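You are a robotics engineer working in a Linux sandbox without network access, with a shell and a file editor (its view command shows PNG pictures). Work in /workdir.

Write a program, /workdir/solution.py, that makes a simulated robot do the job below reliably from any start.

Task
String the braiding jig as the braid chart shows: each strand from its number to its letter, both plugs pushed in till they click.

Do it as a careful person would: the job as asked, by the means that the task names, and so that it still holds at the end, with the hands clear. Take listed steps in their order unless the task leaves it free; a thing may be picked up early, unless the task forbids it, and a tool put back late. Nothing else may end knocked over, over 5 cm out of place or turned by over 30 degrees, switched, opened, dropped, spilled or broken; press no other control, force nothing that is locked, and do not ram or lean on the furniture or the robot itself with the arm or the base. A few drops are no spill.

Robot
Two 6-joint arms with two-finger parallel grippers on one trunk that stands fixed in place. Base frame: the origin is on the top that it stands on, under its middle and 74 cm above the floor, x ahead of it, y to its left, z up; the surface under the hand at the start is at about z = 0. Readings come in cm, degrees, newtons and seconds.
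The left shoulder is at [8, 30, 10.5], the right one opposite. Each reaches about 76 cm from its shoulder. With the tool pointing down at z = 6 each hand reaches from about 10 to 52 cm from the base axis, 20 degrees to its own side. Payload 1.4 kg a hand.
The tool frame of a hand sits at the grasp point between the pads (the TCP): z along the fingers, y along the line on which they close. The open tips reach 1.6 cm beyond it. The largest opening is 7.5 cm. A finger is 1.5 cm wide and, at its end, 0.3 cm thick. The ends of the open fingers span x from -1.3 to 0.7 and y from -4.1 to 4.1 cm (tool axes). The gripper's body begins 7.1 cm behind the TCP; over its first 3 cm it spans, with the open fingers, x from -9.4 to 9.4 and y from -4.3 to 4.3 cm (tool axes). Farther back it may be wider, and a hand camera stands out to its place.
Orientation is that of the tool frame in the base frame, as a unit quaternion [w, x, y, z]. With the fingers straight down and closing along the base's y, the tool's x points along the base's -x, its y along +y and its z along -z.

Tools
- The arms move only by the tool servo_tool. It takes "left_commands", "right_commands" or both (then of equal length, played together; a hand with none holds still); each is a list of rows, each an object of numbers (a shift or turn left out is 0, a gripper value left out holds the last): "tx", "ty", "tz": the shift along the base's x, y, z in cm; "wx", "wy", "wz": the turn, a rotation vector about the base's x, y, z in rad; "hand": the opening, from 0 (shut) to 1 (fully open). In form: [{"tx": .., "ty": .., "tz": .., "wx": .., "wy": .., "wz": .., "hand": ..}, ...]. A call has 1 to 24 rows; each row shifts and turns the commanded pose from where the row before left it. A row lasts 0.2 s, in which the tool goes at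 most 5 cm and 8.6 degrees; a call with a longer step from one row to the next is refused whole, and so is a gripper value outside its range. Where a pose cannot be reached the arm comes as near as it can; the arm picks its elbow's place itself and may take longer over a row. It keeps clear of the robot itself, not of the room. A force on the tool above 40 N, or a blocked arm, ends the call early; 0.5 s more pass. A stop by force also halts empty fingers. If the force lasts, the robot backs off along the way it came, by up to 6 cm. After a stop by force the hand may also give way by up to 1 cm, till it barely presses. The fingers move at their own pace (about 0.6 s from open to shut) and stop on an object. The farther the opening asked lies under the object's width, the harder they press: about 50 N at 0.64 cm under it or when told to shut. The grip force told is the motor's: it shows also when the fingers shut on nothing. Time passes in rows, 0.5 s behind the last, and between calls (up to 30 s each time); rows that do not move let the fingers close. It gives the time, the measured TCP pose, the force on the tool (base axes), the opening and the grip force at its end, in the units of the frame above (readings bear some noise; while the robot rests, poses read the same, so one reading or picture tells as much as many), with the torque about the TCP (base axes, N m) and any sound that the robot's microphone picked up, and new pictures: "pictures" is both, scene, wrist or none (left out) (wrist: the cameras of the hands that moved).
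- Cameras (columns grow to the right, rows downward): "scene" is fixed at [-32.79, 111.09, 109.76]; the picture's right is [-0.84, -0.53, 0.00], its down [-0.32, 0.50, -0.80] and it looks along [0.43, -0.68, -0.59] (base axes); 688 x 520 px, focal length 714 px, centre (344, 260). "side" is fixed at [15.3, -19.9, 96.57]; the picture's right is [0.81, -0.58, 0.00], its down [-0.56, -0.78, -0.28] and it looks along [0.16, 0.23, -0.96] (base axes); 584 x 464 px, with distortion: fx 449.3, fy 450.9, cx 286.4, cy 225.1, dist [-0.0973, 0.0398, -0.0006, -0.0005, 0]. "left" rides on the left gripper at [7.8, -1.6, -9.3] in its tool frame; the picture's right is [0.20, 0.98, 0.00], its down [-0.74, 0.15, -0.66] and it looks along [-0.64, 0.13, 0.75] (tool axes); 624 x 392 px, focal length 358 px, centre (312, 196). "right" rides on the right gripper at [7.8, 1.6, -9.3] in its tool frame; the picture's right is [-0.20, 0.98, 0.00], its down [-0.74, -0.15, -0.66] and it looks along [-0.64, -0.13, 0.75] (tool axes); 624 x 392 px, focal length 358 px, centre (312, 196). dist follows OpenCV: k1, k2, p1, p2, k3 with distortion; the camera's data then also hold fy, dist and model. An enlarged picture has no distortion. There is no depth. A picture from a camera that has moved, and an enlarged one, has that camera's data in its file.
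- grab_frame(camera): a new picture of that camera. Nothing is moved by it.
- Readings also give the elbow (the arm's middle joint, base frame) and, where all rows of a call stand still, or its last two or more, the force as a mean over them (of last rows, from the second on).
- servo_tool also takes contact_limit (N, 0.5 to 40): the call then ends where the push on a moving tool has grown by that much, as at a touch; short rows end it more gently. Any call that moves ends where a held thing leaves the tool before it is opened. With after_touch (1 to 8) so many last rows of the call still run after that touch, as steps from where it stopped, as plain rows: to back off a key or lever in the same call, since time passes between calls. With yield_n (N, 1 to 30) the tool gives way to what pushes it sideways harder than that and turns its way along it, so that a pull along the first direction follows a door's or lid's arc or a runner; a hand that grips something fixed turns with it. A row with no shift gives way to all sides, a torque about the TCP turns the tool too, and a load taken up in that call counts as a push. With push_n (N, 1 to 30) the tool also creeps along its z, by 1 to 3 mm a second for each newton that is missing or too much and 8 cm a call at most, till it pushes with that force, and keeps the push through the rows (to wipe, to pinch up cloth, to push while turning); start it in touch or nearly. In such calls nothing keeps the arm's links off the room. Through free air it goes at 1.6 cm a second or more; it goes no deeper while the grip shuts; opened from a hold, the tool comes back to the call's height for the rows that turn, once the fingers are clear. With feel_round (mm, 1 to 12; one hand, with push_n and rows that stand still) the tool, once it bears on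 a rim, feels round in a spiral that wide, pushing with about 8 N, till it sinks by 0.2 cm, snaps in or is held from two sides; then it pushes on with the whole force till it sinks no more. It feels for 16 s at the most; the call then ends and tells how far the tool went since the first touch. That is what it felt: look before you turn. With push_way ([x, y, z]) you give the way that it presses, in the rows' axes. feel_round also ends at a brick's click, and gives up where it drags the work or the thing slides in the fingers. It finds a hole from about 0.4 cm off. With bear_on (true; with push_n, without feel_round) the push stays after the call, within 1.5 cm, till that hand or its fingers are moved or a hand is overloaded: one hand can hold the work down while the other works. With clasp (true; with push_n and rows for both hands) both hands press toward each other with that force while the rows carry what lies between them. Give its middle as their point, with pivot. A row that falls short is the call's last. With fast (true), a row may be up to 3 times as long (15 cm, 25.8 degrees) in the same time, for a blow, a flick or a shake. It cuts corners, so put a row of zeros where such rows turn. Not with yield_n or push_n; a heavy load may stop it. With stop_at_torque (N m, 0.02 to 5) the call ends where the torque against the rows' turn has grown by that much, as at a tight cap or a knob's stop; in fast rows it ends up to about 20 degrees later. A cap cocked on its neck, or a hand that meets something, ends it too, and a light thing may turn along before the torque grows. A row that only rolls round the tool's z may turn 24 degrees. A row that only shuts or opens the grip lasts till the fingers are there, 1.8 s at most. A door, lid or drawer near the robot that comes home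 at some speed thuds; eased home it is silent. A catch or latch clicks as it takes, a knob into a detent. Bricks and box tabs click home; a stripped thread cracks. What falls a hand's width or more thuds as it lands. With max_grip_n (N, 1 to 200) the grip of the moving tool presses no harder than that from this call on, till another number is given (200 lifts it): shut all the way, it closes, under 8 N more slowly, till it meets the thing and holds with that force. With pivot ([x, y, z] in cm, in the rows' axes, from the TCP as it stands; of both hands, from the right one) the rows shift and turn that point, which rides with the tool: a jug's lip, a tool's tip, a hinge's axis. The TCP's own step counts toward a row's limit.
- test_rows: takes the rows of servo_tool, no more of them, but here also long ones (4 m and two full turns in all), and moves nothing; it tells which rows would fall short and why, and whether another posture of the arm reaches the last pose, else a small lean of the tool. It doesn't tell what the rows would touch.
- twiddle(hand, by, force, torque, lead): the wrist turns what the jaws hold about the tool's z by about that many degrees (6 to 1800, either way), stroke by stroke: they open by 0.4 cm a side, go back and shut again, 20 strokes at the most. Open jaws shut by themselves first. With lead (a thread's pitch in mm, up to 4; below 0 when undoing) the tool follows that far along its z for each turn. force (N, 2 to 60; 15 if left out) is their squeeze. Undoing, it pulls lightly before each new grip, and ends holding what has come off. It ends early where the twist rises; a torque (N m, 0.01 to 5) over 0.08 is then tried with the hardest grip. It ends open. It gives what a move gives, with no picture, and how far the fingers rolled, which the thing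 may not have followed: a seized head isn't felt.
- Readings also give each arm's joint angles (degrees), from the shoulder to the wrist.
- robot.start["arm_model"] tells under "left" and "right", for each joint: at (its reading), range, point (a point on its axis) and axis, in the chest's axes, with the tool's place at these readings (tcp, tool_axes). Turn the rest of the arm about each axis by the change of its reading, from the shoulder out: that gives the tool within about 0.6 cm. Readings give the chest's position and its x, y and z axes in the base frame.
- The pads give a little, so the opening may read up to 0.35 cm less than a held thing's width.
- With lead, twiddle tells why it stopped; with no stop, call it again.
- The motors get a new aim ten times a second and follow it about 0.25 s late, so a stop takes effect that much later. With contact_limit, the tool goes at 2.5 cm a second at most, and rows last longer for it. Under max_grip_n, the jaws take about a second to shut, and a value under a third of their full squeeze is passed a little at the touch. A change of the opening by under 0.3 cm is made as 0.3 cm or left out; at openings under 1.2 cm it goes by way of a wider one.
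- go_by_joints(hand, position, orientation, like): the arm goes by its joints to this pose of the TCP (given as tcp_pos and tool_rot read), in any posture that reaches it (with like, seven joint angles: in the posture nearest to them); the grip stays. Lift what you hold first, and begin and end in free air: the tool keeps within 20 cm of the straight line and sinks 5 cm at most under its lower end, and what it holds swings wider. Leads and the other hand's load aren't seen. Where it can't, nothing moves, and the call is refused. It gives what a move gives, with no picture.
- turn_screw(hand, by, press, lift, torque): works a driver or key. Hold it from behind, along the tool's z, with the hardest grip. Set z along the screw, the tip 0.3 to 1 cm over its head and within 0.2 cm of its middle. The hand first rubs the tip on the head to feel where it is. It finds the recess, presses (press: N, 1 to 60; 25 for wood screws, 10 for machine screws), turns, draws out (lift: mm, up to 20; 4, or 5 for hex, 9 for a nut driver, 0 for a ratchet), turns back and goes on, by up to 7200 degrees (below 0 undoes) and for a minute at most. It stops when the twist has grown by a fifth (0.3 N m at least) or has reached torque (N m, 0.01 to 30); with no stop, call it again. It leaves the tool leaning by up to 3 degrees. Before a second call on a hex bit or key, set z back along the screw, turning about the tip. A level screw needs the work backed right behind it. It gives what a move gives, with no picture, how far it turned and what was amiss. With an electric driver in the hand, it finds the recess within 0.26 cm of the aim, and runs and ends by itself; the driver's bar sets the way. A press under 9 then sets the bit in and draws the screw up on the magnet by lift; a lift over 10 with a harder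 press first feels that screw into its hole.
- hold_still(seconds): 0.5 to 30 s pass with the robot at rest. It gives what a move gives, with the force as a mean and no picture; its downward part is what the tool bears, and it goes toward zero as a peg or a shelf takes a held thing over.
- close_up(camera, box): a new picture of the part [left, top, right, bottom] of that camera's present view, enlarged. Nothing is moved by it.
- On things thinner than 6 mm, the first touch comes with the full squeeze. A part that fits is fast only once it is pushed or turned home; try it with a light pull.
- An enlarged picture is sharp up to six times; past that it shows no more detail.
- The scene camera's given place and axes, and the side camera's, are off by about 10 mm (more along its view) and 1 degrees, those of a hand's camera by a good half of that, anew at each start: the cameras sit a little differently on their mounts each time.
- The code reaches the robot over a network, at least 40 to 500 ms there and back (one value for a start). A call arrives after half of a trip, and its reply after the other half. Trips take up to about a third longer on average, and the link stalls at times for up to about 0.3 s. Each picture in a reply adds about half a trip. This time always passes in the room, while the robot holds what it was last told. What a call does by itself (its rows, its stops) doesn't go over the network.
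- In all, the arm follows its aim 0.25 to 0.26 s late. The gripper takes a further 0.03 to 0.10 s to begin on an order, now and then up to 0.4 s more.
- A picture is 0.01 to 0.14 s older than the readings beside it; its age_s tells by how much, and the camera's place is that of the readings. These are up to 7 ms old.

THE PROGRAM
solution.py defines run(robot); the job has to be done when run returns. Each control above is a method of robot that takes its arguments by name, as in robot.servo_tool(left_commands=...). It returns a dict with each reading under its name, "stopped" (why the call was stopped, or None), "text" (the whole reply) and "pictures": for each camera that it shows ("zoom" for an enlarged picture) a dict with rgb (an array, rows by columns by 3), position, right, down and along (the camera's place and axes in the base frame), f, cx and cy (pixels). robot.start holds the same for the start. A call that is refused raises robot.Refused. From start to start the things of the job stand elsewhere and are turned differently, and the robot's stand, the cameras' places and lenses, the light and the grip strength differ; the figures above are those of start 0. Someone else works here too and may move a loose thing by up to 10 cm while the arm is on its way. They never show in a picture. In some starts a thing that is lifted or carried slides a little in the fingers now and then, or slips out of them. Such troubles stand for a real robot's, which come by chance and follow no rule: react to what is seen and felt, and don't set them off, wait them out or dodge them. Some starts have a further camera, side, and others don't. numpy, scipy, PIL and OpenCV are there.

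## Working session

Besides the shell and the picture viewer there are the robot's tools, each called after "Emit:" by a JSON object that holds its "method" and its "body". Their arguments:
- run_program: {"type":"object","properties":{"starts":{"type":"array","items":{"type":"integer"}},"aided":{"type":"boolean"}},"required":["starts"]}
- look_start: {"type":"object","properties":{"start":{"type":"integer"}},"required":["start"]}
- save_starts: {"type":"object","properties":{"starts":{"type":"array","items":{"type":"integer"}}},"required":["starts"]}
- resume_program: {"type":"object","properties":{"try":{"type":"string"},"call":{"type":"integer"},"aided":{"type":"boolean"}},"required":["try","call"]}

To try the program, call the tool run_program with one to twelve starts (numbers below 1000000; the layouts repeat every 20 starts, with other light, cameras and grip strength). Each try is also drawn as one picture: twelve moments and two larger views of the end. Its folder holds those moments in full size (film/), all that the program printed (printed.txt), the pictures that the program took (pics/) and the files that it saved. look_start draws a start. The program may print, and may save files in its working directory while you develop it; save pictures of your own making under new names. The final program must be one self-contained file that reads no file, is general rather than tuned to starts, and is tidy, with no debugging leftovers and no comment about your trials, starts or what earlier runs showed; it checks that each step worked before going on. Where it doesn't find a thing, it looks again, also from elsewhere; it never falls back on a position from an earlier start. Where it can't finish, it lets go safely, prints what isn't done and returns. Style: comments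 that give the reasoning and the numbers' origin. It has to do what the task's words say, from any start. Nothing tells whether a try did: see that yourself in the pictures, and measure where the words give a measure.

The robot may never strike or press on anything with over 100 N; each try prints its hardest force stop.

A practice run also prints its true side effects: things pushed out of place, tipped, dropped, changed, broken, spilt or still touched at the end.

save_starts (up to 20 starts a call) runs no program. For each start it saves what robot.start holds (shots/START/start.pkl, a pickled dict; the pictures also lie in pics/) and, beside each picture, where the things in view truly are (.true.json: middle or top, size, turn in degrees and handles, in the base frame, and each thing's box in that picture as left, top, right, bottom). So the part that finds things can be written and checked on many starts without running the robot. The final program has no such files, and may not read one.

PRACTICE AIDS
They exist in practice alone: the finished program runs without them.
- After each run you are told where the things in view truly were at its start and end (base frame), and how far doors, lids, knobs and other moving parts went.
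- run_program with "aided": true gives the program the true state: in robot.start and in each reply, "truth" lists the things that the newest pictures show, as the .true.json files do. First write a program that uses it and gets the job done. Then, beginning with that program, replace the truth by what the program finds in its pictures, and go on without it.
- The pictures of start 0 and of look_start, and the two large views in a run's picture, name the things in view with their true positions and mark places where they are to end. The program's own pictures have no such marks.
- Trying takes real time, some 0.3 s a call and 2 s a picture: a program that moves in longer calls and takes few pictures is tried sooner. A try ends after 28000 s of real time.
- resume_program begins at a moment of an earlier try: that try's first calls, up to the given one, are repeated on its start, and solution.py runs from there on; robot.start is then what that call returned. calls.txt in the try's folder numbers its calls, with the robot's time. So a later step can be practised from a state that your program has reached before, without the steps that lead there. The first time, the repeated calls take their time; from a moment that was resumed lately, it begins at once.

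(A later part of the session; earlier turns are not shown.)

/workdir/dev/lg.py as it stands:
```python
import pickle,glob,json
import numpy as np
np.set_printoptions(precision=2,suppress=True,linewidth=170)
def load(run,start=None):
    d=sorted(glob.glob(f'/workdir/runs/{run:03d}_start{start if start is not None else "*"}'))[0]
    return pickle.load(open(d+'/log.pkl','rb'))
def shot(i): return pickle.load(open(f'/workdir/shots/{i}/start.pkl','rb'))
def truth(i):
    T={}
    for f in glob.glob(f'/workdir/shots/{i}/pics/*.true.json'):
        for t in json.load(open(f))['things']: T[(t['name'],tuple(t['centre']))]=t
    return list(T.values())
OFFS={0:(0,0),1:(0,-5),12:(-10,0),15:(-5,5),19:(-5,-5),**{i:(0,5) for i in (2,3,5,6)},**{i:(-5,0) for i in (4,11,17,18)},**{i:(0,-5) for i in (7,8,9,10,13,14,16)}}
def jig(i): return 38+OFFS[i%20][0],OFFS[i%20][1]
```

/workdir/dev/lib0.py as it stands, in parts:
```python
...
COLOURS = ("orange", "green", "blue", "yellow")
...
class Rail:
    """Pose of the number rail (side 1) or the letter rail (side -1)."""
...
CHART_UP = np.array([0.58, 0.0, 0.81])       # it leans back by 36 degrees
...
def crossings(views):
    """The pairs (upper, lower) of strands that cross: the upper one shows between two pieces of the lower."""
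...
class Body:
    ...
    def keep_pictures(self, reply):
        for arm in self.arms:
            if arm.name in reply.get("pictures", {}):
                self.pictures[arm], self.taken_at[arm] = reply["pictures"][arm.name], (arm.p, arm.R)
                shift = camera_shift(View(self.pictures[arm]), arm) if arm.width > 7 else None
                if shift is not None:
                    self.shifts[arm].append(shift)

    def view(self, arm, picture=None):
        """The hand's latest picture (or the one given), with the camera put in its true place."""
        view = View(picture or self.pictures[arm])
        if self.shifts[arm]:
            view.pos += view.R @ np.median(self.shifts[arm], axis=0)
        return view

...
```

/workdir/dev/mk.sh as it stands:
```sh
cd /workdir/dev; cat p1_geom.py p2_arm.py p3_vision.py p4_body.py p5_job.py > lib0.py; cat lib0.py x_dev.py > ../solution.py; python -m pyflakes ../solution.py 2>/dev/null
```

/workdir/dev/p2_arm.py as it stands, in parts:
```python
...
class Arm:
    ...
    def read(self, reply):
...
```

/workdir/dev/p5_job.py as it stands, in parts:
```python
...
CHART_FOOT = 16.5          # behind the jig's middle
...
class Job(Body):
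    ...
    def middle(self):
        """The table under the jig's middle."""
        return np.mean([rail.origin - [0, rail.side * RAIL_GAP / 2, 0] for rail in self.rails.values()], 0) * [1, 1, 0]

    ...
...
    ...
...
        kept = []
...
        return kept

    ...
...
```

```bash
        return all(self.arm.solve(*self.pose(plug, height))[1] > 3 for height in (0, 3.5))


class Job(Body):
    def __init__(self, robot):
        super().__init__(robot)
        self.rails = {}        # arm: the rail on its side, as its own camera places it
        self.chart = {}        # colour: {arm: socket}
        self.seated = set()    # (colour, arm)
        self.seen = {}         # colour: sightings of its loose plugs
        self.tried = []        # (colour, place, grasp): what came to nothing is not simply repeated
        self.holding = None    # the grasp, while a strand is in the fingers

    # ---- finding the jig and reading the chart

    def middle(self):
        """The table under the jig's middle."""
        return np.mean([rail.origin - [0, rail.side * RAIL_GAP / 2, 0] for rail in self.rails.values()], 0) * [1, 1, 0]

    def look_around(self):
        """Both hands look over their halves of the table, pose by pose."""
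        for arm in self.arms:
            self.rise(arm)
            if abs(arm.p[1]) < 16:
                self.park(arm)
        for pose in SURVEY:
            self.follow({arm: arm.swing(*arm.mirrored(*pose)) for arm in self.arms}, hand=1.0, look=True)
            yield from self.arms

    def look_from(self, arm, pose, origin):
        self.park(self.other(arm))
        self.rise(arm)
        p, R = arm.mirrored(*pose)
        p = np.maximum(p + origin, [CLEAR_X - 5, -np.inf, 0])
        self.swing(arm, p, arm.leaning(p, R), hand=1.0, look=True)
        return self.view(arm)

    def find_jig(self, views):
        def look_for_rail(arm, view, middle, slack):
            rail = find_rail(view, Rail(arm.side, middle + [0, arm.side * RAIL_GAP / 2, SOCKET_Z]), slack)
            if rail is not None:
                self.rails[arm] = rail
            return rail is not None

        ahead = np.array([34.0, 0.0, 0.0])   # amid the ground that both hands reach
        self.rails = {}
        for arm in self.arms:
            any(look_for_rail(arm, view, ahead, 8) for owner, view in views if owner is arm)
        for shift, arm in itertools.product(([0, 0, 0], [4, 5, 0], [4, -5, 0], [-5, 4, 0], [-5, -4, 0]), self.arms):
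            if not self.rails:
                look_for_rail(arm, self.look_from(arm, RAIL_VIEW, ahead + shift), ahead + shift, 6)
        if not self.rails:
            raise Setback("the jig was not found")
        # Each hand looks at its rail from the posture in which it plugs in, so that its errors cancel.
        for arm in self.arms:
            middle = self.middle()
            if not any(look_for_rail(arm, self.look_from(arm, RAIL_VIEW, middle + shift), middle, 4)
                       for shift in ([0, 0, 0], [0, 3 * arm.side, 0], [-3, 0, 0], [3, -2 * arm.side, 0])):
                raise Setback(f"the rail on the {arm.name} was not found")
            note("rail", arm.name, self.rails[arm].origin)  #DBG

    def read_chart(self):
        middle = self.middle()
        for pitch, arm in itertools.product((43, 52, 34), self.arms[::-1]):
            places = read_chart(self.look_from(arm, (-6, 15, 24, -20, pitch, 0), middle), middle + CHART_CENTRE)
            note("chart", places)  #DBG
            if places:
                self.chart = {colour: dict(zip(self.arms, places[colour])) for colour in COLOURS}
                return
        raise Setback("the chart could not be read")

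    # ---- finding the strands

    def socket(self, colour, arm):
        return self.rails[arm].socket(self.chart[colour][arm])

    def plugged_by(self, colour):
        return [arm for arm in self.arms if (colour, arm) in self.seated]

    def floor(self, view):
        """A function from pixels to the points where a plug's axis would lie there, on the table or the board."""
        middle = self.middle()

        def points_at(pixels):
            points, raised = view.on_plane(pixels, PLUG_RADIUS), view.on_plane(pixels, PLUG_RADIUS + BOARD[2])
            on_board = np.all(np.abs(raised - middle)[:, :2] < BOARD[:2], axis=1)
            points[on_board] = raised[on_board]
            # Not on the chart, 42 cm wide, nor among the beads, which lie from 42 cm beside the jig's middle.
            x, y = np.abs(points - middle)[:, :2].T
            on_chart = (points[:, 0] > middle[0]) & (x > CHART_FOOT - 1.5) & (y < 40)
            points[on_chart | (y > 41) | (np.linalg.norm(points - view.pos, axis=1) > 50)] = np.nan
            return points

        return points_at

    def sightings(self, view, colour):
        """The loose plugs of a colour that a picture shows, each with the places to grip it or its cord."""
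        def is_seated(plug, arm):
            off_sight = np.cross(self.socket(colour, arm) - view.pos, unit(plug.face - view.pos))
            return np.linalg.norm(off_sight) < 6 and plug.axis @ self.rails[arm].inward > 0.5

        def hold(plug, slack):
            return Hold(plug, slack, colours_beside(view, plug) - {colour})

        found, floor = [], self.floor(view)
        for plug in find_plugs(view, colour, floor):
            if any(is_seated(plug, arm) for arm in self.plugged_by(colour)):
                continue
            holds, points, cord = [hold(plug, 0)], strand_pixels(view, colour, floor)[1], (plug.at(-GRIP_BACK - 2.5), plug.axis)
            for slack in (4, 5.5, 7, 8.5, 10):   # follow the cord from the plug's rear
                cord = cord and cord_at(points, cord[0] - 1.5 * cord[1], cord[1])
                if cord:
                    holds.append(hold(Plug(cord[0] + GRIP_BACK * cord[1], cord[1]), slack))
            found.append(Sighting(plug, np.linalg.norm(plug.face - view.pos), holds))
        return found

    def distinct(self, colour):
        """The nearest sighting of each loose plug."""
        kept = []
        for seen in sorted(self.seen[colour], key=lambda seen: seen.distance):
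            if all(np.linalg.norm(seen.plug.at(-1.5) - nearer.plug.at(-1.5)) > 6 for nearer in kept):
                kept.append(seen)
        return kept

    def search(self, colour):
        """Pictures in which a strand may show, the likeliest first."""
        arms = sorted(self.arms, key=lambda arm: (colour, arm) in self.seated)
        near = [FRONT_VIEW, BOARD_VIEW]
        farther = [RAIL_VIEW, (-2, 20, 13, -20, 10, 0), (2, 0, 13, -30, 15, 0), (-20, 4, 14, -120, 10, 0)]
        first, last = (near, farther) if self.plugged_by(colour) else ([], near + farther)
        for pose, arm in itertools.product(first, arms):
            yield self.look_from(arm, pose, self.middle())
        for arm in self.look_around():
            yield self.view(arm)
        for pose, arm in itertools.product(last, arms):
            yield self.look_from(arm, pose, self.middle())

    # ---- choosing a grip

    def clearance(self, grasp, plug):
        """How far the fingers stay from the jig, the seated plugs and the chart (cm; below 0 they meet)."""
        def from_box(points, low, high):
            return np.maximum(low - points, points - high).max(1).min()

        p, R = grasp.pose(plug)
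        middle = self.middle()
        points = FINGERS @ R.T + p - middle
        folded = np.column_stack([np.abs(points[:, :2]), points[:, 2]])
        gaps = [from_box(folded, np.array([-99, RAIL_GAP / 2, -99]), np.array(RAIL)),
                from_box(points - np.outer(points[:, 2], [CHART_UP[0] / CHART_UP[2], 0, 0]),
                         np.array([CHART_FOOT, -24, -99]), np.array([99, 24, 99]))]
        if np.any(np.abs(plug.at(-GRIP_BACK) - middle)[:2] > BOARD[:2]):
            # The board is so low that a fingertip which just meets its edge slides down it.
            gaps.append(from_box(folded, np.full(3, -99), np.array(BOARD)) + 0.8)
        for colour, arm in self.seated:
            centre = self.socket(colour, arm) - 1.5 * self.rails[arm].inward - middle
            gaps.append(from_box(points, centre - [PLUG_RADIUS, 1.5, 99], centre + [PLUG_RADIUS, 1.5, PLUG_RADIUS]))
        return min(gaps)

    def plugs_in_at_once(self, colour, grasp):
        # Leant towards the pin, the fingers would meet the rail before the plug is home.
        return grasp.upright and not grasp.slack and grasp.pitch <= 0 and (colour, grasp.arm) not in self.seated

    def cost(self, colour, grasp, hold):
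        """About 25 for an easy grip; 100 more if the strand then has to be laid down again first."""
        place, gap = hold.plug.face, self.clearance(grasp, hold.plug)
        before = [tried for what, where, tried in self.tried if what == colour and np.linalg.norm(where - place) < 3]
        alike = [tried for tried in before if (tried.arm, tried.upright, not tried.slack) == (grasp.arm, grasp.upright, not grasp.slack)]
        return (np.linalg.norm(place - grasp.arm.points[0]) / 2 + abs(grasp.pitch) / 2 + abs(grasp.roll) / 2
                + (2 * self.chart[colour][grasp.arm] if self.plugs_in_at_once(colour, grasp) else 100)
                + (20 + 2 * grasp.slack if grasp.slack else 0)
                + 150 * max(0.6 - gap, 0) + 10 * max(1.5 - gap, 0) + 110 * bool(hold.beside)
                + 50 * len(alike) + 30 * before.count(grasp))

    def feasible(self, grasp, plug):
        if not grasp.within_limits(plug):
            return False
        self.park(self.other(grasp.arm))
        p, R = grasp.pose(plug)
        nearer = p + 0.7 * unit((grasp.arm.points[0] - p) * [1, 1, 0])   # the plug may turn out to lie nearer
        return self.reaches(grasp.arm, [grasp.viewpoint(plug), grasp.pose(plug, 3), (p, R), (nearer, R)])

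    def best_grip(self, colour, limit):
        """The cheapest feasible (grasp, hold) under a limit of cost, or None."""
        choices = [(Grasp(arm, upright, pitch, roll, hold.slack), hold)
                   for seen in self.distinct(colour) for hold in seen.holds
                   for pitch, roll in (Grasp.CORD_LEANS if hold.slack else Grasp.PLUG_LEANS)
                   for arm, upright in itertools.product(self.arms, (True, False))]
        for cost, (grasp, hold) in sorted(((self.cost(colour, *choice), choice) for choice in choices), key=lambda pair: pair[0]):
            if cost < limit and self.clearance(grasp, hold.plug) > -0.4 and self.feasible(grasp, hold.plug):
                note("==", colour, round(cost), grasp.arm.name, *grasp[1:], hold.plug.face - self.middle(), round(azimuth(hold.plug.axis)), round(self.clearance(grasp, hold.plug), 1), hold.beside or "")  #DBG
                return grasp, hold
        return None

    def choose(self, colour):
        """Where to grip a strand, and how. A roundabout way is taken only once all of its loose ends are seen."""
        for view in itertools.chain([None], self.search(colour)):
            if view is not None:
                self.seen[colour] += self.sightings(view, colour)
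            whole = len(self.distinct(colour)) + len(self.plugged_by(colour)) >= 2
            choice = self.best_grip(colour, np.inf if whole else 120)
            if choice:
                return choice
        choice = self.best_grip(colour, np.inf)
        if choice is None:
            self.seen[colour] = []
            raise Setback(f"the {colour} strand was not found within reach")
        return choice

    def approach(self, colour):
        """Bring a hand over the best grip, and look from there, till the choice stands."""
        fresh = []
        for _ in range(5):
            grasp, hold = self.choose(colour)
            arm, (p, R) = grasp.arm, grasp.viewpoint(hold.plug)
            if (any(hold.plug is seen.plug for seen in fresh) and np.linalg.norm(p - arm.p) < 3.5
                    and np.linalg.norm(rotvec(R @ arm.R.T)) < 0.4):
                return grasp, hold.plug
            self.travel(arm, p, R, hand=1.0, look=True)
            if grasp.slack:
                return grasp, hold.plug
            fresh = self.sightings(self.view(arm), colour)
            note("look", [(seen.plug.face - hold.plug.face, round(azimuth(seen.plug.axis) - azimuth(hold.plug.axis))) for seen in fresh])  #DBG
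            if any(np.linalg.norm(seen.plug.face - hold.plug.face) < 5 for seen in fresh):
                self.seen[colour] = fresh + [seen for seen in self.seen[colour] if np.linalg.norm(seen.plug.face - hold.plug.face) > 8]
            else:   # the strand has been moved, so nothing known of it holds
                note("NB gone", colour)  #DBG
                self.seen[colour] = fresh
                self.tried.append((colour, hold.plug.face, grasp))
        raise Setback(f"the {colour} plug is never where it was seen")

    # ---- gripping, carrying and laying down

    def close_in_on_plug(self, colour, grasp, plug):
        arm, lying = grasp.arm, plug.at(-1.5)[2]
        for height in (3.2, 1.8):
            self.line(arm, *grasp.pose(plug, height), step=1.5, hand=(NARROW + height / 2) / OPENING)
            view = self.enlarged(arm, arm.in_hand(plug).at(-1), 5)
            plug, share = fit_plug(view, colour, plug, loose=0.7)
            note("hover", height, round(share, 2), arm.in_hand(plug).face, arm.in_hand(plug).axis, plug.face)  #DBG
            if share < 0.5:
                raise Setback(f"the {colour} plug is no longer under the hand")
            # A plug with a side hidden seems thinner and so farther off; the arm's own error is under 1 cm.
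            sight, rise = plug.at(-1.5) - view.pos, plug.at(-1.5)[2] - lying
            plug = Plug(plug.face - sight / sight[2] * (rise - np.clip(rise, -1, 1)), plug.axis)
        return plug

    def close_in_on_cord(self, colour, grasp, plug):
        for height in (3.5, 1.8):
            view = self.view(grasp.arm)
            cord = cord_at(strand_pixels(view, colour, self.floor(view))[1], plug.at(-GRIP_BACK), plug.axis)
            note("cord", cord)  #DBG
            if cord is None:
                raise Setback(f"the {colour} cord is no longer under the hand")
            plug = Plug(cord[0] + GRIP_BACK * cord[1], cord[1])
            self.line(grasp.arm, *grasp.pose(plug, height), step=1.5, hand=(NARROW + height / 2) / OPENING, look=height > 2)
        return plug

    def grip(self, colour, grasp, plug):
        """Close in, looking again at each height, and grip. Returns the plug's pose in the hand."""
        arm = grasp.arm
        self.tried.append((colour, plug.face, grasp))
        self.seen[colour] = []
        plug = (self.close_in_on_cord if grasp.slack else self.close_in_on_plug)(colour, grasp, plug)
        # The thin cord is caught only with the fingertips on the ground, so there the touch ends the way.
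        # The joints' friction can pass for a touch: hence a second go where the hand is still high.
        for _ in range(2):
            touched = self.lower(arm, *grasp.pose(plug, -1.0 if grasp.slack else -0.2), hand=NARROW / OPENING)
            held = arm.in_hand(plug)
            note("touch", bool(touched), held.face, held.axis, held.at(-GRIP_BACK), arm.force)  #DBG
            if held.at(-GRIP_BACK)[2] < (0.3 if grasp.slack else 1.25):
                break
        if held.at(-GRIP_BACK)[2] > 1.8:   # the fingertips end 1.6 cm beyond the TCP
            raise Setback(f"something is in the fingers' way to the {colour} strand")
        self.servo({arm: [row(hand=0.0)]})
        note("width", arm.width)  #DBG
        if not (0.05 < arm.width < 0.5 if grasp.slack else 1.0 < arm.width < 1.4):   # a plug reads 1.17, a cord 0.3
            raise Setback(f"the fingers did not close on the {colour} strand alone")
        held = Plug(held.face * [1, 0, 1], held.axis * [1, 0, 1])
        if self.plugs_in_at_once(colour, grasp):
            held = self.measure_held(colour, arm, held)
        self.holding = grasp
        for seen in itertools.chain(*self.seen.values()):
            for hold in seen.holds:
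                hold.beside.discard(colour)
        self.lift(colour, arm)
        return held

    def measure_held(self, colour, arm, held):
        """The plug's pose in the hand, from an enlarged picture of its front: it may have slid."""
        plug, share = fit_plug(self.enlarged(arm, held.face, 2.4), colour, arm.in_room(held), loose=0.7, length=0.8)
        held = arm.in_hand(plug)
        jut = held.face[0] / held.axis[0]   # of the face, from the fingers' middle
        note("held", round(share, 2), held.face, held.axis, round(jut, 2), round(held.at(-jut)[2], 2))  #DBG
        if share < 0.5 or abs(held.face[1]) > 0.4 or not -0.25 < held.axis[2] < 0.5 or not 1.0 < jut < 2.6 or held.at(-jut)[2] > 1.6:
            raise Setback(f"the {colour} plug sits badly in the fingers")
        return held

    def check_grip(self):
        if self.holding.arm.width < (0.05 if self.holding.slack else 0.9):
            raise Setback("a strand slipped out of the fingers")

    def lift(self, colour, arm):
        """Rise with a strand; if its other end is seated, a little towards that, so that the cord stays slack."""
        anchors = [self.socket(colour, other) for other in self.plugged_by(colour)]
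        self.rise(arm, drift=3 * unit((anchors[0] - arm.p) * [1, 1, 0]) - 2 * UP if anchors else np.zeros(3))
        self.check_grip()

    def carry(self, arm, path, **options):
        self.follow({arm: path}, **options)
        self.check_grip()

    def hoist(self, arm, bearing, radius):
        """Lift a whole strand off the table, that far from the arm's base."""
        p = arm.points[0] * [1, 1, 0] + radius * heading(bearing) + 29 * UP
        self.carry(arm, arm.swing(p, arm.leaning(p, tool(bearing))), step=2.0)

    def hoist_here(self, arm):
        outward = (arm.p - arm.points[0])[:2]
        self.hoist(arm, azimuth(outward), np.clip(np.linalg.norm(outward), 20, 30))

    def lay_tail(self, colour, arm, held):
        """Lift the whole strand and set its free end down before the jig, where the other hand can take it."""
        self.hoist_here(arm)
        # The stiff cord hangs its free plug 9 cm beyond the hand and 23 cm below it. Landed a little too
        # far from the socket, the plug is then drawn straight, and stops short of the board.
        socket = self.socket(colour, arm) * [1, 1, 0]
        for angle in range(158 - 8 * self.chart[colour][arm], 90, -4):
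            way = heading(-arm.side * angle)
            if np.linalg.norm(socket + 28 * way - MAST) > 9:
                break
        level = tool(-arm.side * min(angle, 142), np.degrees(np.arcsin(-held.axis[2])))
        p = socket + 19 * way + 31 * UP
        self.carry(arm, arm.swing(p, arm.leaning(p, level)), step=1.5)
        p = p - 11 * UP
        self.carry(arm, arm.line(p, arm.leaning(p, level)), step=1.5)

    def places_before_jig(self, colour):
        """Places for the free plug of a strand that is seated at one end: at its cord's length, pointing away."""
        other = self.plugged_by(colour)[0]
        anchor = self.socket(colour, other) * [1, 1, 0]
        for turn, aim in itertools.product((0, 25, -25, 50, -50, 80, -80), ((-17, -5), (-15, -8), (-17, 0))):
            way = unit(self.middle() + [aim[0], aim[1] * other.side, 0] - anchor)
            yield Plug(anchor + (TETHER - self.holding.slack) * way + PLUG_RADIUS * UP, heading(azimuth(way) + turn))

    def places_before_arm(self, colour):
        """Places for a loose strand: straight out from the arm's base, with its near plug 18 cm from there."""
        grasp = self.holding
        base = grasp.arm.points[0] * [1, 1, 0] + PLUG_RADIUS * UP
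        others = [hold.plug.face for other in COLOURS if other != colour for seen in self.distinct(other) for hold in seen.holds]

        def room(bearing):
            return min([6.0, *(np.linalg.norm(base + 19.5 * heading(bearing) - point) for point in others)])

        for bearing in sorted((0, 10, -10, 20, -20), key=lambda bearing: -room(bearing)):
            way = heading(bearing)
            yield Plug(base + (18 + grasp.slack) * way, -way) if grasp.upright else Plug(base + (45 - grasp.slack) * way, way)

    def lay_down(self, colour):
        """Lay the held strand on free ground, so that a plug can be taken upright."""
        grasp, arm, loose = self.holding, self.holding.arm, not self.plugged_by(colour)
        places = self.places_before_arm(colour) if loose else self.places_before_jig(colour)
        plug = next((plug for plug in places if self.clearance(grasp, plug) > 1 and self.feasible(grasp, plug)), None)
        if plug is None:
            raise Setback(f"there is no place to lay the {colour} strand")
        note("NB lay", colour, plug.face - self.middle(), round(azimuth(plug.axis)))  #DBG
        if loose:   # the free end lands first and the strand is drawn out from it
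            self.hoist_here(arm)
            self.hoist(arm, azimuth(plug.face - arm.points[0]), 30 if grasp.upright else 21)
        p, R = grasp.pose(plug, 7)
        self.carry(arm, arm.swing(p, arm.leaning(p, R)), step=1.5)
        self.carry(arm, arm.line(*grasp.pose(plug, 2)), step=1.0)
        self.lower(arm, *grasp.pose(plug, -0.5))
        self.release(arm)
        near = Plug(plug.at(grasp.slack), plug.axis)
        if loose and not grasp.upright:
            near = Plug(near.at(-27), -near.axis)
        self.seen[colour] = [Sighting(near, 30.0, [Hold(near, 0, set())])]

    def release(self, arm):
        self.servo({arm: [row(hand=(NARROW + 0.4) / OPENING)]})
        self.holding = None
        self.rise(arm)

    # ---- plugging in

    def aimed(self, colour, arm, held, roll):
        """The pose that puts the pin's tip at the mouth of its socket, along the socket's axis."""
        inward = self.rails[arm].inward
        R = tool(azimuth(-inward), np.degrees(np.arcsin(-held.axis[2])), arm.side * roll)
        R = rot(np.cross(R @ held.axis, inward)) @ R
        return self.socket(colour, arm) - R @ held.at(PIN_LENGTH), R

    def roll_for(self, colour, arm, held):
        """The hand leans back, off the chart, and as much more as its wrist needs to reach and to push."""
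        for roll in (15, 20, 25, 30):
            p, R = self.aimed(colour, arm, held, roll)
            q = arm.solve(p, R)[0]
            pushing = q + wind_up(arm.jacobian(q, R @ held.face), PUSHES[-1] * self.rails[arm].inward)
            if min(arm.margin(pushing), arm.solve(p + 4.5 * UP, R)[1]) > 5:
                break
        return roll

    def track_rail(self, arm, slack):
        rail = find_rail(self.view(arm), self.rails[arm], slack)
        note("rail", None if rail is None else (DEBUG["marks"], rail.origin, np.degrees(rotvec(rail.R))))  #DBG
        self.rails[arm] = rail or self.rails[arm]

    def press(self, arm, held, travel, forces):
        """Move the plug by `travel` cm along its socket, with each of the forces in turn. True at its click.

        The joints are soft springs: a plain shift of the command would tilt the hand by a degree for
        each newton and jam the pin. So each joint is wound up by just its share of the force.
        """
        way, start, R = self.rails[arm].inward, arm.in_room(held), arm.R
        J = arm.jacobian(arm.q, start.face - arm.p)
        advance = np.linalg.solve(J, np.r_[travel * way, 0, 0, 0])
        command, rest = arm.q + arm.lead, arm.q + advance + JOINT_LAG * np.sign(advance)
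        for force in forces:
            rest = rest + np.linalg.solve(J, np.r_[0, 0, 0, rotvec(R @ arm.R.T)])   # undo any tilt, about the plug
            aim = np.clip(rest + wind_up(J, force * way), *(arm.limits + [0.03, -0.03]).T)
            reply = self.servo({arm: rows_along(arm.joint_path(command, aim), 5) + [row()] * 2})
            command, clicked = aim, "snap" in reply.get("heard", "")
            note("  push", force, arm.in_room(held).face - start.face, np.degrees(rotvec(arm.R @ R.T)), reply.get(arm.name + "_mean force"), reply.get("heard"))  #DBG
            if reply["stopped"] or "out of reach" in reply["text"]:   # the robot has unwound the command itself
                return clicked
            if clicked or travel < 0 and (arm.in_room(held).face - start.face) @ way < 0.8 * travel:
                break
        reply = self.servo({arm: rows_along(arm.joint_path(command, arm.q), 6)})   # unwind, or the hand would spring
        arm.lead = np.zeros(6)
        return clicked or "snap" in reply.get("heard", "")

    def plug_in(self, colour, arm, held):
        def go(gap, offset, **options):
            p, R = self.aimed(colour, arm, held, roll)
            self.carry(arm, arm.line(p - gap * self.rails[arm].inward + offset, R), **options)

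        roll = self.roll_for(colour, arm, held)
        # First over the rail, and nearer its middle: from there the camera sees most of the marks.
        go(-1.0, [-1 - SOCKET_X[self.chart[colour][arm]] / 2, 0, 4.5], step=1.5, look=True)
        self.track_rail(arm, 1.8)
        go(2.0, [0, 0, 2.5], step=1.0)
        # A socket catches a pin from 0.4 cm off. Heights are the least sure, so later tries vary them.
        for height in (0, 0, 0.25, -0.25):
            go(1.8, [0, 0, height], step=0.7)
            held = self.measure_held(colour, arm, held)
            go(0.8, [0, 0, height], step=0.4, look=True)
            self.track_rail(arm, 0.8)
            go(0.1, [0, 0, height], step=0.3)
            note(" gap", 0.1, self.rails[arm].R.T @ (arm.in_room(held).at(PIN_LENGTH) - self.socket(colour, arm)))  #DBG
            if self.press(arm, held, 1.0, PUSHES):
                self.seated.add((colour, arm))
                self.release(arm)
                return
            self.press(arm, held, -2.0, (-1, -4, -8))
            go(2.4, [0, 0, 0], step=0.7)
        raise Setback(f"the {colour} plug did not click")

    def inspect(self, arm):
        """Look along a rail; a plug that does not show in its socket from any side counts as loose again."""
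        missing = {colour for colour in COLOURS if (colour, arm) in self.seated}
        for shift in ([0, 0, 0], [-3, -2 * arm.side, 0], [3, -2 * arm.side, 0]):
            if missing:
                view = self.look_from(arm, RAIL_VIEW, self.middle() + shift)
                self.track_rail(arm, 1.8)
                for colour in missing:  #DBG
                    plug, share = fit_plug(view, colour, Plug(self.socket(colour, arm), self.rails[arm].inward), loose=0.3, slant=0.1)  #DBG
                    note("inspect", colour, round(share, 2), self.rails[arm].R.T @ (plug.face - self.socket(colour, arm)), round(shows_plug(view, colour, Plug(self.socket(colour, arm), self.rails[arm].inward)), 2))  #DBG
                missing = {colour for colour in missing if shows_plug(view, colour, Plug(self.socket(colour, arm), self.rails[arm].inward)) < 0.5}
        self.seated -= {(colour, arm) for colour in missing}

    # ---- the whole

    def advance(self, colour):
        """Take a loose plug of a strand and plug it in, or else lay the strand where that can be done."""
        grasp, plug = self.approach(colour)
        held = self.grip(colour, grasp, plug)
        if not self.plugs_in_at_once(colour, grasp):
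            self.lay_down(colour)
            return
        if not self.plugged_by(colour):
            self.lay_tail(colour, grasp.arm, held)
        self.plug_in(colour, grasp.arm, held)

    def recover(self, colour):
        """After a setback: lay down what is still held, open the fingers and get them clear."""
        with suppress(Setback, self.robot.Refused):
            if self.holding:
                self.lift(colour, self.holding.arm)
                self.lay_down(colour)
        for arm in self.arms:
            with suppress(Setback, self.robot.Refused):
                if arm.width < NARROW:
                    self.release(arm)
                self.rise(arm)
        self.holding = None

    def prepare(self):
        """Find the jig and the strands and read the chart. Returns the order of the strands."""
        pictures = [(arm, self.pictures[arm]) for arm in self.look_around()]
        views = [(arm, self.view(arm, picture)) for arm, picture in pictures]
        self.find_jig(views)
        self.read_chart()
        self.seen = {colour: [seen for _, view in views for seen in self.sightings(view, colour)] for colour in COLOURS}
        # From a near socket a free end only just clears the opposite rail, and it slides into that rail's
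        # corner if other cords lift it. So those strands come first, but each after any that lies on it.
        pairs, order = crossings([view for _, view in views]), []
        for colour in sorted(COLOURS, key=lambda colour: -min(self.chart[colour].values())):
            order += [upper for upper, lower in pairs if lower == colour] + [colour]
        return list(dict.fromkeys(order))

    def string(self, order, turns):
        while True:
            # A strand takes two or three turns. One that has had six waits till the others are out of its way.
            left = [colour for colour in order if len(self.plugged_by(colour)) < 2 and turns[colour] < 12]
            if not left:
                return
            colour = min(left, key=lambda colour: turns[colour] // 6)
            turns[colour] += 1
            try:
                self.advance(colour)
            except (Setback, self.robot.Refused) as why:
                note("SETBACK", why)  #DBG
                self.recover(colour)

    def run(self):
        order = self.prepare()
        note("order", order)  #DBG
        turns = dict.fromkeys(order, 0)
        for _ in range(3):
            self.string(order, turns)
            count = len(self.seated)
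            for arm in self.arms:
                with suppress(Setback, self.robot.Refused):
                    self.inspect(arm)
            if len(self.seated) == count:
                break
        for arm in self.arms:
            with suppress(Setback, self.robot.Refused):
                self.park(arm)
        print("seated", len(self.seated), turns)  #DBG


def run(robot):
    robot = Logged(robot)  #DBG
    Job(robot).run()
EOF
python - <<'EOF'
s=open('/workdir/dev/p3_vision.py').read()
s=s.replace('''def colours_beside(''','''def shows_plug(view, colour, plug):
    """The share of a plug's body that shows in its colour at that pose."""
    along, across = np.meshgrid(np.arange(-2.4, -0.7, 0.1), np.arange(-0.5, 0.51, 0.1))
    grid = plug.face + along[..., None] * plug.axis + across[..., None] * plug.frame(view.pos)[:, 2]
    return np.mean(colour_score(view.sample(view.rgb, grid), colour) > 0)


def colours_beside(''')
open('/workdir/dev/p3_vision.py','w').write(s)
EOF
sh mk.sh; grep -n "CHART_FOOT - 1.5" p5_job.py
```

```text
154:            on_chart = (points[:, 0] > middle[0]) & (x > CHART_FOOT - 1.5) & (y < 40)
```

```bash
cd /workdir/dev; python - <<'EOF'
s=open('p5_job.py').read()
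a=s.index("            # Not on the chart, 42 cm"); b=s.index("            return points\n")
s=s[:a]+'''            # Not on the chart's coloured lines, nor among the beads, which lie from 42 cm beside the jig's middle.
            sight, normal = points - view.pos, np.cross([0, 1, 0], CHART_UP)
            share = (middle + [CHART_FOOT, 0, 0] - view.pos) @ normal / (sight @ normal)
            on_chart = (share > 0) & (share < 0.95) & (np.abs(view.pos[1] + share * sight[:, 1] - middle[1]) < 19)
            points[on_chart | (np.abs(points[:, 1] - middle[1]) > 41) | (np.linalg.norm(sight, axis=1) > 50)] = np.nan
'''+s[b:]
open('p5_job.py','w').write(s)
EOF
sh mk.sh
cat > t_plan.py <<'EOF'
from dbg import *
import sys,time,re
class Fake:
    def __init__(s,st): s.start=st
    def test_rows(s,**k): return {'text':'ok'}
lib0.note=lambda *a,**k: a[0]=='==' and print('  ',*a[1:])
for run,st in [tuple(map(int,x.split(':'))) for x in sys.argv[1:]]:
    L=load(run,st); j=Job(Fake(L[0][3])); j.park=lambda arm:None; P=[]
    for e in L[1:9]:
        for a in j.arms: a.read(e[3])
        j.keep_pictures(e[3]); P+=[(a,j.pictures[a]) for a in j.arms if a.name in e[3].get('pictures',{})]
    V=[j.view(a,p) for a,p in P[:12]]; xc,yc=jig(st)
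    j.rails={a:Rail(a.side,[xc,yc+.5+a.side*11.3,3.3]) for a in j.arms}
    j.chart={c:dict(zip(j.arms,k)) for c,k in dict(orange=(0,2),green=(1,0),blue=(2,3),yellow=(3,1)).items()}
    t=time.time(); j.seen={c:[s for v in V for s in j.sightings(v,c)] for c in COLOURS}; t1=time.time()
    print('##',st,crossings(V),{c[0]:[(*np.round(s.plug.face[:2]).astype(int).tolist(),len(s.holds)) for s in j.distinct(c)] for c in COLOURS})
    for c in COLOURS: j.best_grip(c,np.inf)
print(t1-t,time.time()-t1)
EOF
python t_plan.py 16:0 16:3 16:8 16:10 16:12 11:14 11:15 11:4 13:11 13:2 13:7 2>&1 | cut -c1-200
```

```text
## 0 [] {'o': [(34, 17, 6)], 'g': [(30, -15, 3)], 'b': [(32, 23, 2), (56, 32, 6)], 'y': [(39, -20, 6), (14, -9, 6)]}
   orange 29 left True 0 -18 0 [-4.15 16.51  0.5 ] -159 1.1 
   green 69 right True 0 18 0 [ -7.55 -15.7    0.65] 159 0.4 
   blue 18 left True 0 0 0 [-6.45 22.86  0.61] -160 5.2 
   yellow 13 right True 0 0 0 [-23.88  -9.91   0.63] 155 3.8 
## 3 [('orange', 'blue')] {'o': [(18, 32, 6), (46, 26, 6)], 'g': [(17, -19, 6), (44, -22, 6)], 'b': [(26, 30, 1), (55, 21, 6)], 'y': [(30, -14, 4), (55, -24, 6)]}
   orange 7 left True 0 0 0 [-19.62  26.65   0.66] 152 3.8 
   green 8 right True 0 0 0 [-21.45 -24.07   0.5 ] 171 7.0 
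   blue 125 left True 0 0 0 [-11.52  24.13   0.6 ] 165 3.6 {'orange'}
   yellow 17 right True 0 0 0 [ -8.32 -19.54   0.45] 155 2.1 
## 8 [('yellow', 'green')] {'o': [(14, 15, 6), (41, 13, 6), (16, 10, 6)], 'g': [(16, -26, 6), (39, -29, 4)], 'b': [(19, 25, 6), (43, 23, 6), (48, 14, 1)], 'y': [(40, -26, 6), (13, -31, 6)]}
   orange 9 left True 0 0 0 [-24.31  19.81   0.56] 177 4.9 
   green 6 right True 0 0 0 [-22.25 -21.2   -0.21] 153 6.5 
   blue 12 left True 0 0 0 [-19.1   29.28   0.49] 180 11.3 
   yellow 7 right True 0 0 0 [-25.14 -26.7    0.69] -170 6.9 
## 10 [] {'o': [(39, 14, 6), (13, 5, 6)], 'g': [(34, -29, 6), (59, -29, 6)], 'b': [(13, 17, 6), (41, 19, 6)], 'y': [(39, -23, 6), (14, -12, 6)]}
   orange 14 left True 0 0 0 [-24.82   9.09   0.71] -157 4.0 
   green 14 right True 0 0 0 [ -3.66 -24.96   0.57] -179 6.7 
   blue 12 left True 0 0 0 [-24.62  21.23   0.57] -175 4.8 
   yellow 12 right True 0 0 0 [-24.31  -7.3    0.67] 155 3.7 
## 12 [] {'o': [(21, 19, 1), (14, 19, 6), (42, 16, 6), (35, 7, 1)], 'g': [(13, -24, 6), (37, -33, 3)], 'b': [(28, 15, 6), (4, 12, 6)], 'y': [(34, -19, 6), (4, -16, 6)]}
   orange 9 left True 0 0 0 [-7.23 18.51  3.67] 177 1.6 
   green 6 right True 0 0 0 [-14.91 -24.01   0.5 ] 157 6.2 
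   blue 13 left True 0 0 0 [-23.65  12.     0.63] -173 3.7 
   yellow 9 right True 0 0 0 [-24.32 -16.91   0.61] 173 4.2 
## 14 [('blue', 'orange')] {'o': [(21, 20, 6), (15, 20, 6), (42, 12, 6)], 'g': [(12, -22, 6), (36, -35, 2)], 'b': [(24, 17, 6), (51, 16, 6)], 'y': [(23, -19, 5), (47, -27, 6)]}
   orange 8 left True 0 0 0 [-22.53  24.15   0.45] 166 5.1 
   green 6 right True 0 0 0 [-26.18 -17.49   0.64] 152 5.8 
   blue 126 left True 0 0 0 [-14.34  21.01   0.34] -177 3.4 {'orange'}
   yellow 30 right True 0 18 0 [-15.39 -14.02   0.56] 161 0.7 
## 15 [('orange', 'blue')] {'o': [(35, 28, 6), (12, 14, 6)], 'g': [(17, -20, 6), (44, -26, 6)], 'b': [(44, 21, 6), (19, 28, 6)], 'y': [(20, -11, 4), (48, -17, 6)]}
   orange 11 left True 0 0 0 [-21.46   8.57   0.87] -153 1.3 
   green 8 right True 0 0 0 [-16.48 -25.54   0.47] 168 7.7 
   blue 11 left True 0 0 0 [-13.82  22.82  -0.36] -176 4.9 
   yellow 22 right True 0 10 0 [-12.5  -16.76   0.65] 163 1.3 
## 4 [('orange', 'blue')] {'o': [(19, 21, 6), (46, 14, 6), (21, 15, 1)], 'g': [(26, -30, 4)], 'b': [(16, 15, 6), (41, 27, 6)], 'y': [(18, -20, 6), (46, -21, 6)]}
   orange 9 left True 0 0 0 [-13.61  20.39   0.45] 165 1.5 
   green 11 right True 0 0 0 [ -6.68 -30.56   0.5 ] -174 11.4 
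   blue 17 left True 0 0 0 [-16.81  14.94   0.6 ] -154 1.1 
   yellow 10 right True 0 0 0 [-14.55 -20.74   0.43] 177 3.3 
## 11 [] {'o': [(38, 19, 6), (11, 18, 4)], 'g': [(33, -16, 6), (5, -8, 6)], 'b': [(19, 28, 6), (46, 26, 6)], 'y': [(17, -22, 6), (43, -18, 6)]}
   orange 7 left True 0 0 0 [-22.24  17.44   0.72] -179 2.6 
   green 11 right True 0 0 0 [-28.45  -8.83   0.79] 172 7.3 
   blue 11 left True 0 0 0 [-14.02  27.29   0.67] 176 8.5 
   yellow 9 right True 0 0 0 [-16.4  -22.83   0.66] -170 3.1 
## 2 [] {'o': [(16, 27, 6), (44, 27, 6)], 'g': [(37, -26, 6), (11, -15, 6)], 'b': [(13, 19, 6), (40, 22, 6)], 'y': [(28, -14, 6), (50, -22, 6)]}
   orange 6 left True 0 0 0 [-22.24  21.06   0.4 ] -175 4.4 
   green 8 right True 0 0 0 [-26.52 -20.97   0.77] 158 7.2 
   blue 11 left True 0 0 0 [-25.35  13.43   0.66] -175 5.0 
   yellow 36 left True 0 10 0 [-10.21 -19.93  -0.17] 12 1.7 
## 7 [] {'o': [(31, 14, 6), (13, 14, 6), (40, 12, 6)], 'g': [(21, -28, 6), (48, -35, 6)], 'b': [(23, 17, 2), (49, 18, 6)], 'y': [(15, -18, 6), (43, -18, 6)]}
   orange 9 left True 0 0 0 [-24.94  18.97   0.57] 176 5.4 
   green 8 right True 0 0 0 [-16.92 -23.65   0.42] 168 6.1 
   blue 15 left True 0 0 0 [-15.01  21.83   0.65] -177 4.0 
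   yellow 10 right True 0 0 0 [-23.08 -13.59   0.4 ] 177 4.8 
4.200911521911621 1.2743782997131348
```

```bash
cd /workdir/dev; ls; cat mk.sh; wc -l p*.py; cat p1_geom.py p2_arm.py
```

```text
base0.py
cover.py
cover2.py
cover3.py
dbg.py
e1.py
e10.py
e11.py
e2.py
e3.py
e4.py
e5.py
e6.py
e7.py
e8.py
e9.py
kin.py
lg.py
lib0.py
mk.sh
mklib.sh
mont.py
old
p1_geom.py
p2_arm.py
p3_vision.py
p4_body.py
p5_job.py
pv.py
st.py
t_ba.py
t_c.py
t_cam.py
t_clear.py
t_clear2.py
t_col.py
t_f.py
t_fing.py
t_fit.py
t_k.py
t_lay.py
t_marks.py
t_or.py
t_or2.py
t_plan.py
t_r.py
t_reach.py
t_sv.py
t_tail.py
t_tips.py
t_wind.py
x_bot.py
x_dev.py
x_model.py
cd /workdir/dev; cat p1_geom.py p2_arm.py p3_vision.py p4_body.py p5_job.py > lib0.py; cat lib0.py x_dev.py > ../solution.py; python -m pyflakes ../solution.py 2>/dev/null
   77 p1_geom.py
  137 p2_arm.py
  408 p3_vision.py
  126 p4_body.py
  611 p5_job.py
   10 pv.py
 1369 total
import itertools
from collections import namedtuple
from contextlib import suppress

import cv2
import numpy as np
from scipy import ndimage
from scipy.optimize import least_squares
from scipy.spatial.transform import Rotation

UP = np.array([0.0, 0.0, 1.0])


# ---------------------------------------------------------------- geometry

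def rot(v):
    """Rotation matrix of a rotation vector (rad)."""
    return cv2.Rodrigues(np.asarray(v, float))[0]


def rotvec(R):
    return Rotation.from_matrix(R).as_rotvec()


def unit(v):
    return v / np.linalg.norm(v)


def heading(deg):
    """Level unit vector at that angle from the base's x."""
    return np.array([np.cos(np.radians(deg)), np.sin(np.radians(deg)), 0.0])


def azimuth(v):
    return np.degrees(np.arctan2(v[1], v[0]))


def tool(view, pitch=0.0, roll=0.0):
    """Tool orientation, fingers about down, its camera looking towards azimuth `view`.

    pitch > 0 swings the fingertips the way the camera looks, roll > 0 to the left of that.
    A plug is held along the tool's x, so roll only turns it about its own axis.
    """
    view, pitch, roll = np.radians([view, pitch, roll])
    return rot([0, 0, view]) @ rot([roll, 0, 0]) @ rot([0, -pitch, 0]) @ np.diag([-1.0, 1.0, -1.0])


class View:
    """A picture with its pinhole camera; R holds the right, down and along axes as columns."""

    def __init__(self, pic):
        self.rgb = pic["rgb"]
        self.pos = np.array(pic["position"], float)
        self.R = Rotation.from_matrix(np.column_stack([pic["right"], pic["down"], pic["along"]])).as_matrix()
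        self.f = pic["f"]
        self.centre = np.array([pic["cx"], pic["cy"]]) - 0.5   # array indices name a pixel's middle

    def project(self, points):
        p = (np.asarray(points) - self.pos) @ self.R
        return self.centre + self.f * p[..., :2] / np.maximum(p[..., 2:], 1e-3)

    def rays(self, pixels):
        d = (np.asarray(pixels, float) - self.centre) / self.f
        return np.concatenate([d, np.ones_like(d[..., :1])], -1) @ self.R.T

    def on_plane(self, pixels, z):
        d = self.rays(pixels)
        return self.pos + d * ((z - self.pos[2]) / np.minimum(d[..., 2:], -1e-3))

    def inside(self, pixels, border=0):
        return np.all((pixels >= border) & (pixels <= np.array(self.rgb.shape[1::-1]) - 1 - border), -1)

    def sample(self, image, points):
        """The image's values where a grid of points shows (0 outside the picture)."""
        p = self.project(points).astype(np.float32)
        return cv2.remap(image, p[..., 0], p[..., 1], cv2.INTER_LINEAR)


# ---------------------------------------------------------------- the arms

# Both from the readings of slow moves and pushes: how far friction keeps each joint behind its
# command, and how stiffly the motors hold it (N m a rad).
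JOINT_LAG = np.radians([0.3, 0.8, 0.55, 0.5, 0.45, 0.5])
JOINT_STIFFNESS = np.array([80.0, 80.0, 80.0, 10.0, 10.0, 10.0])


class Arm:
    """One arm: its kinematics and its latest readings."""

    def __init__(self, start, name):
        self.name = name
        self.side = 1 if name == "left" else -1
        model = start["arm_model"][name]
        chest, axes = np.array(start["chest position"]), np.array(start["chest axes"]).T
        self.real = [i for i, (lo, hi) in enumerate(model["range"]) if hi > lo]   # one entry is a dummy
        self.home = np.radians(model["at"])[self.real]
        self.limits = np.radians(model["range"])[self.real]
        self.points = np.array(model["point"])[self.real] @ axes.T + chest
        self.axes = np.array([unit(axes @ model["axis"][i]) for i in self.real])
        self.tcp = axes @ model["tcp"] + chest
        self.tool_axes = Rotation.from_matrix(axes @ np.array(model["tool_axes"]).T).as_matrix()
        self.lead = np.zeros(6)   # by how much the command runs ahead of each joint
        self.read(start)

    def read(self, reply):
        if self.name + "_tcp_pos" in reply:
            w, x, y, z = reply[self.name + "_tool_rot"]
            self.p = np.array(reply[self.name + "_tcp_pos"], float)
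            self.R = Rotation.from_quat([x, y, z, w]).as_matrix()
            self.q = np.radians(reply[self.name + "_joint angles"])[self.real]
            self.width = reply[self.name + "_gripper_width"]
            self.force = np.array(reply[self.name + "_ft_force"])

    def in_hand(self, plug):
        return plug.moved(self.R.T, -self.R.T @ self.p)

    def in_room(self, plug):
        return plug.moved(self.R, self.p)

    def mirrored(self, x, y, z, view, pitch, roll):
        """A pose written for the left arm, as it is for this one."""
        return np.array([x, self.side * y, z], float), tool(self.side * view, pitch, self.side * roll)

    def forward(self, q):
        """TCP, tool orientation, and each joint's point and axis at the angles q."""
        R, t, points, axes = np.eye(3), np.zeros(3), [], []
        for point, axis, turn in zip(self.points, self.axes, q - self.home):
            points.append(R @ point + t)
            axes.append(R @ axis)
            step = rot(axis * turn)
            t = t + R @ (point - step @ point)
            R = R @ step
        return R @ self.tcp + t, R @ self.tool_axes, np.array(points), np.array(axes)

    def jacobian(self, q, offset=np.zeros(3)):
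        """Shift (cm) of the TCP plus offset, and turn of the tool, for a rad of each joint."""
        p, _, points, axes = self.forward(q)
        return np.vstack([np.cross(axes, p + offset - points).T, axes.T])

    def margin(self, q):
        """The least distance of a joint from its limit (degrees)."""
        return np.degrees(np.minimum(q - self.limits[:, 0], self.limits[:, 1] - q).min())

    def solve(self, p, R):
        """Joint angles for a pose and their margin (below 0: out of reach)."""
        # Seed: the start posture, swung towards the target and rolled to its view.
        q = self.home.copy()
        bearing = azimuth(p - self.points[0])
        q[0] = np.radians(bearing) * np.sign(self.axes[0][2])
        q[5] = np.radians((azimuth(np.cross(R[:, 1], UP)) - bearing + 180) % 360 - 180) * np.sign(self.axes[5][2])
        for _ in range(30):
            p0, R0, points, axes = self.forward(q)
            error = np.r_[p - p0, 20 * cv2.Rodrigues(R @ R0.T)[0].ravel()]   # 20 cm: about the hand's length
            if np.abs(error).max() < 0.02:
                return q, self.margin(q)
            J = np.vstack([np.cross(axes, p0 - points).T, 20 * axes.T])
            step = np.linalg.solve(J.T @ J + np.eye(6), J.T @ error)
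            q = q + step * min(1.0, 0.5 / np.abs(step).max())
        return q, -90.0

    def leaning(self, p, R):
        """R, leant outward as little as needed to reach p: high up or far out the wrist cannot point down."""
        across = np.cross(unit((p - self.points[0]) * [1, 1, 0]), UP)
        choices = [rot(across * np.radians(lean)) @ R for lean in range(0, 80, 5)]
        return next((choice for choice in choices if self.solve(p, choice)[1] > 4), R)

    def take_up(self, path):
        """The row that takes up the joints' lag for a path, so that the tool ends where the path does."""
        (p0, R0), (p1, R1) = path(0.9), path(1.0)
        J = self.jacobian(self.solve(p1, R1)[0])
        turns = np.linalg.solve(J, 10 * np.r_[p1 - p0, rotvec(R1 @ R0.T)])
        lead = np.where(np.abs(turns) > 0.002, JOINT_LAG * np.sign(turns), self.lead)
        change = J @ lead - self.jacobian(self.q) @ self.lead
        self.lead = lead
        return row(change[:3], change[3:])

    def line(self, p, R):
        """Straight path from the present pose, as a function of 0..1."""
        p0, R0, turn = self.p, self.R, rotvec(R @ self.R.T)
        return lambda s: (p0 + s * (p - p0), rot(s * turn) @ R0)

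    def joint_path(self, q0, q1):
        return lambda s: self.forward(q0 + s * (q1 - q0))[:2]

    def swing(self, p, R):
        """Path that is straight in the joints, so it stays inside their limits all the way."""
        path = self.joint_path(self.q, self.solve(p, R)[0])
        slip = self.p - path(0)[0]   # the model and the readings differ by a few mm
        return lambda s: (path(s)[0] + (1 - s) * slip, path(s)[1])


def wind_up(J, force):
    """How far each joint's command must lie beyond the joint for that force (N) at the Jacobian's point."""
    return J[:3].T @ force / 100 / JOINT_STIFFNESS


def row(shift=(0, 0, 0), turn=(0, 0, 0), **more):
    return dict(zip(("tx", "ty", "tz", "wx", "wy", "wz"), map(float, [*shift, *turn])), **more)


def rows_through(poses):
    return [row(p1 - p0, rotvec(R1 @ R0.T)) for (p0, R0), (p1, R1) in zip(poses, poses[1:])]


def rows_along(path, count):
    return rows_through([path(s) for s in np.linspace(0, 1, count + 1)])


def rows_needed(path, step):
    """Rows for a path at `step` cm a row; a row's turn stays under the servo's 8.6 degrees."""
    rows = np.array([list(r.values()) for r in rows_along(path, 12)])
    shift, turn = np.linalg.norm(rows[:, :3], axis=1).max(), np.linalg.norm(rows[:, 3:], axis=1).max()
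    return max(1, int(np.ceil(12 * max(shift / step, turn / min(0.135, 0.07 * step)))))
```

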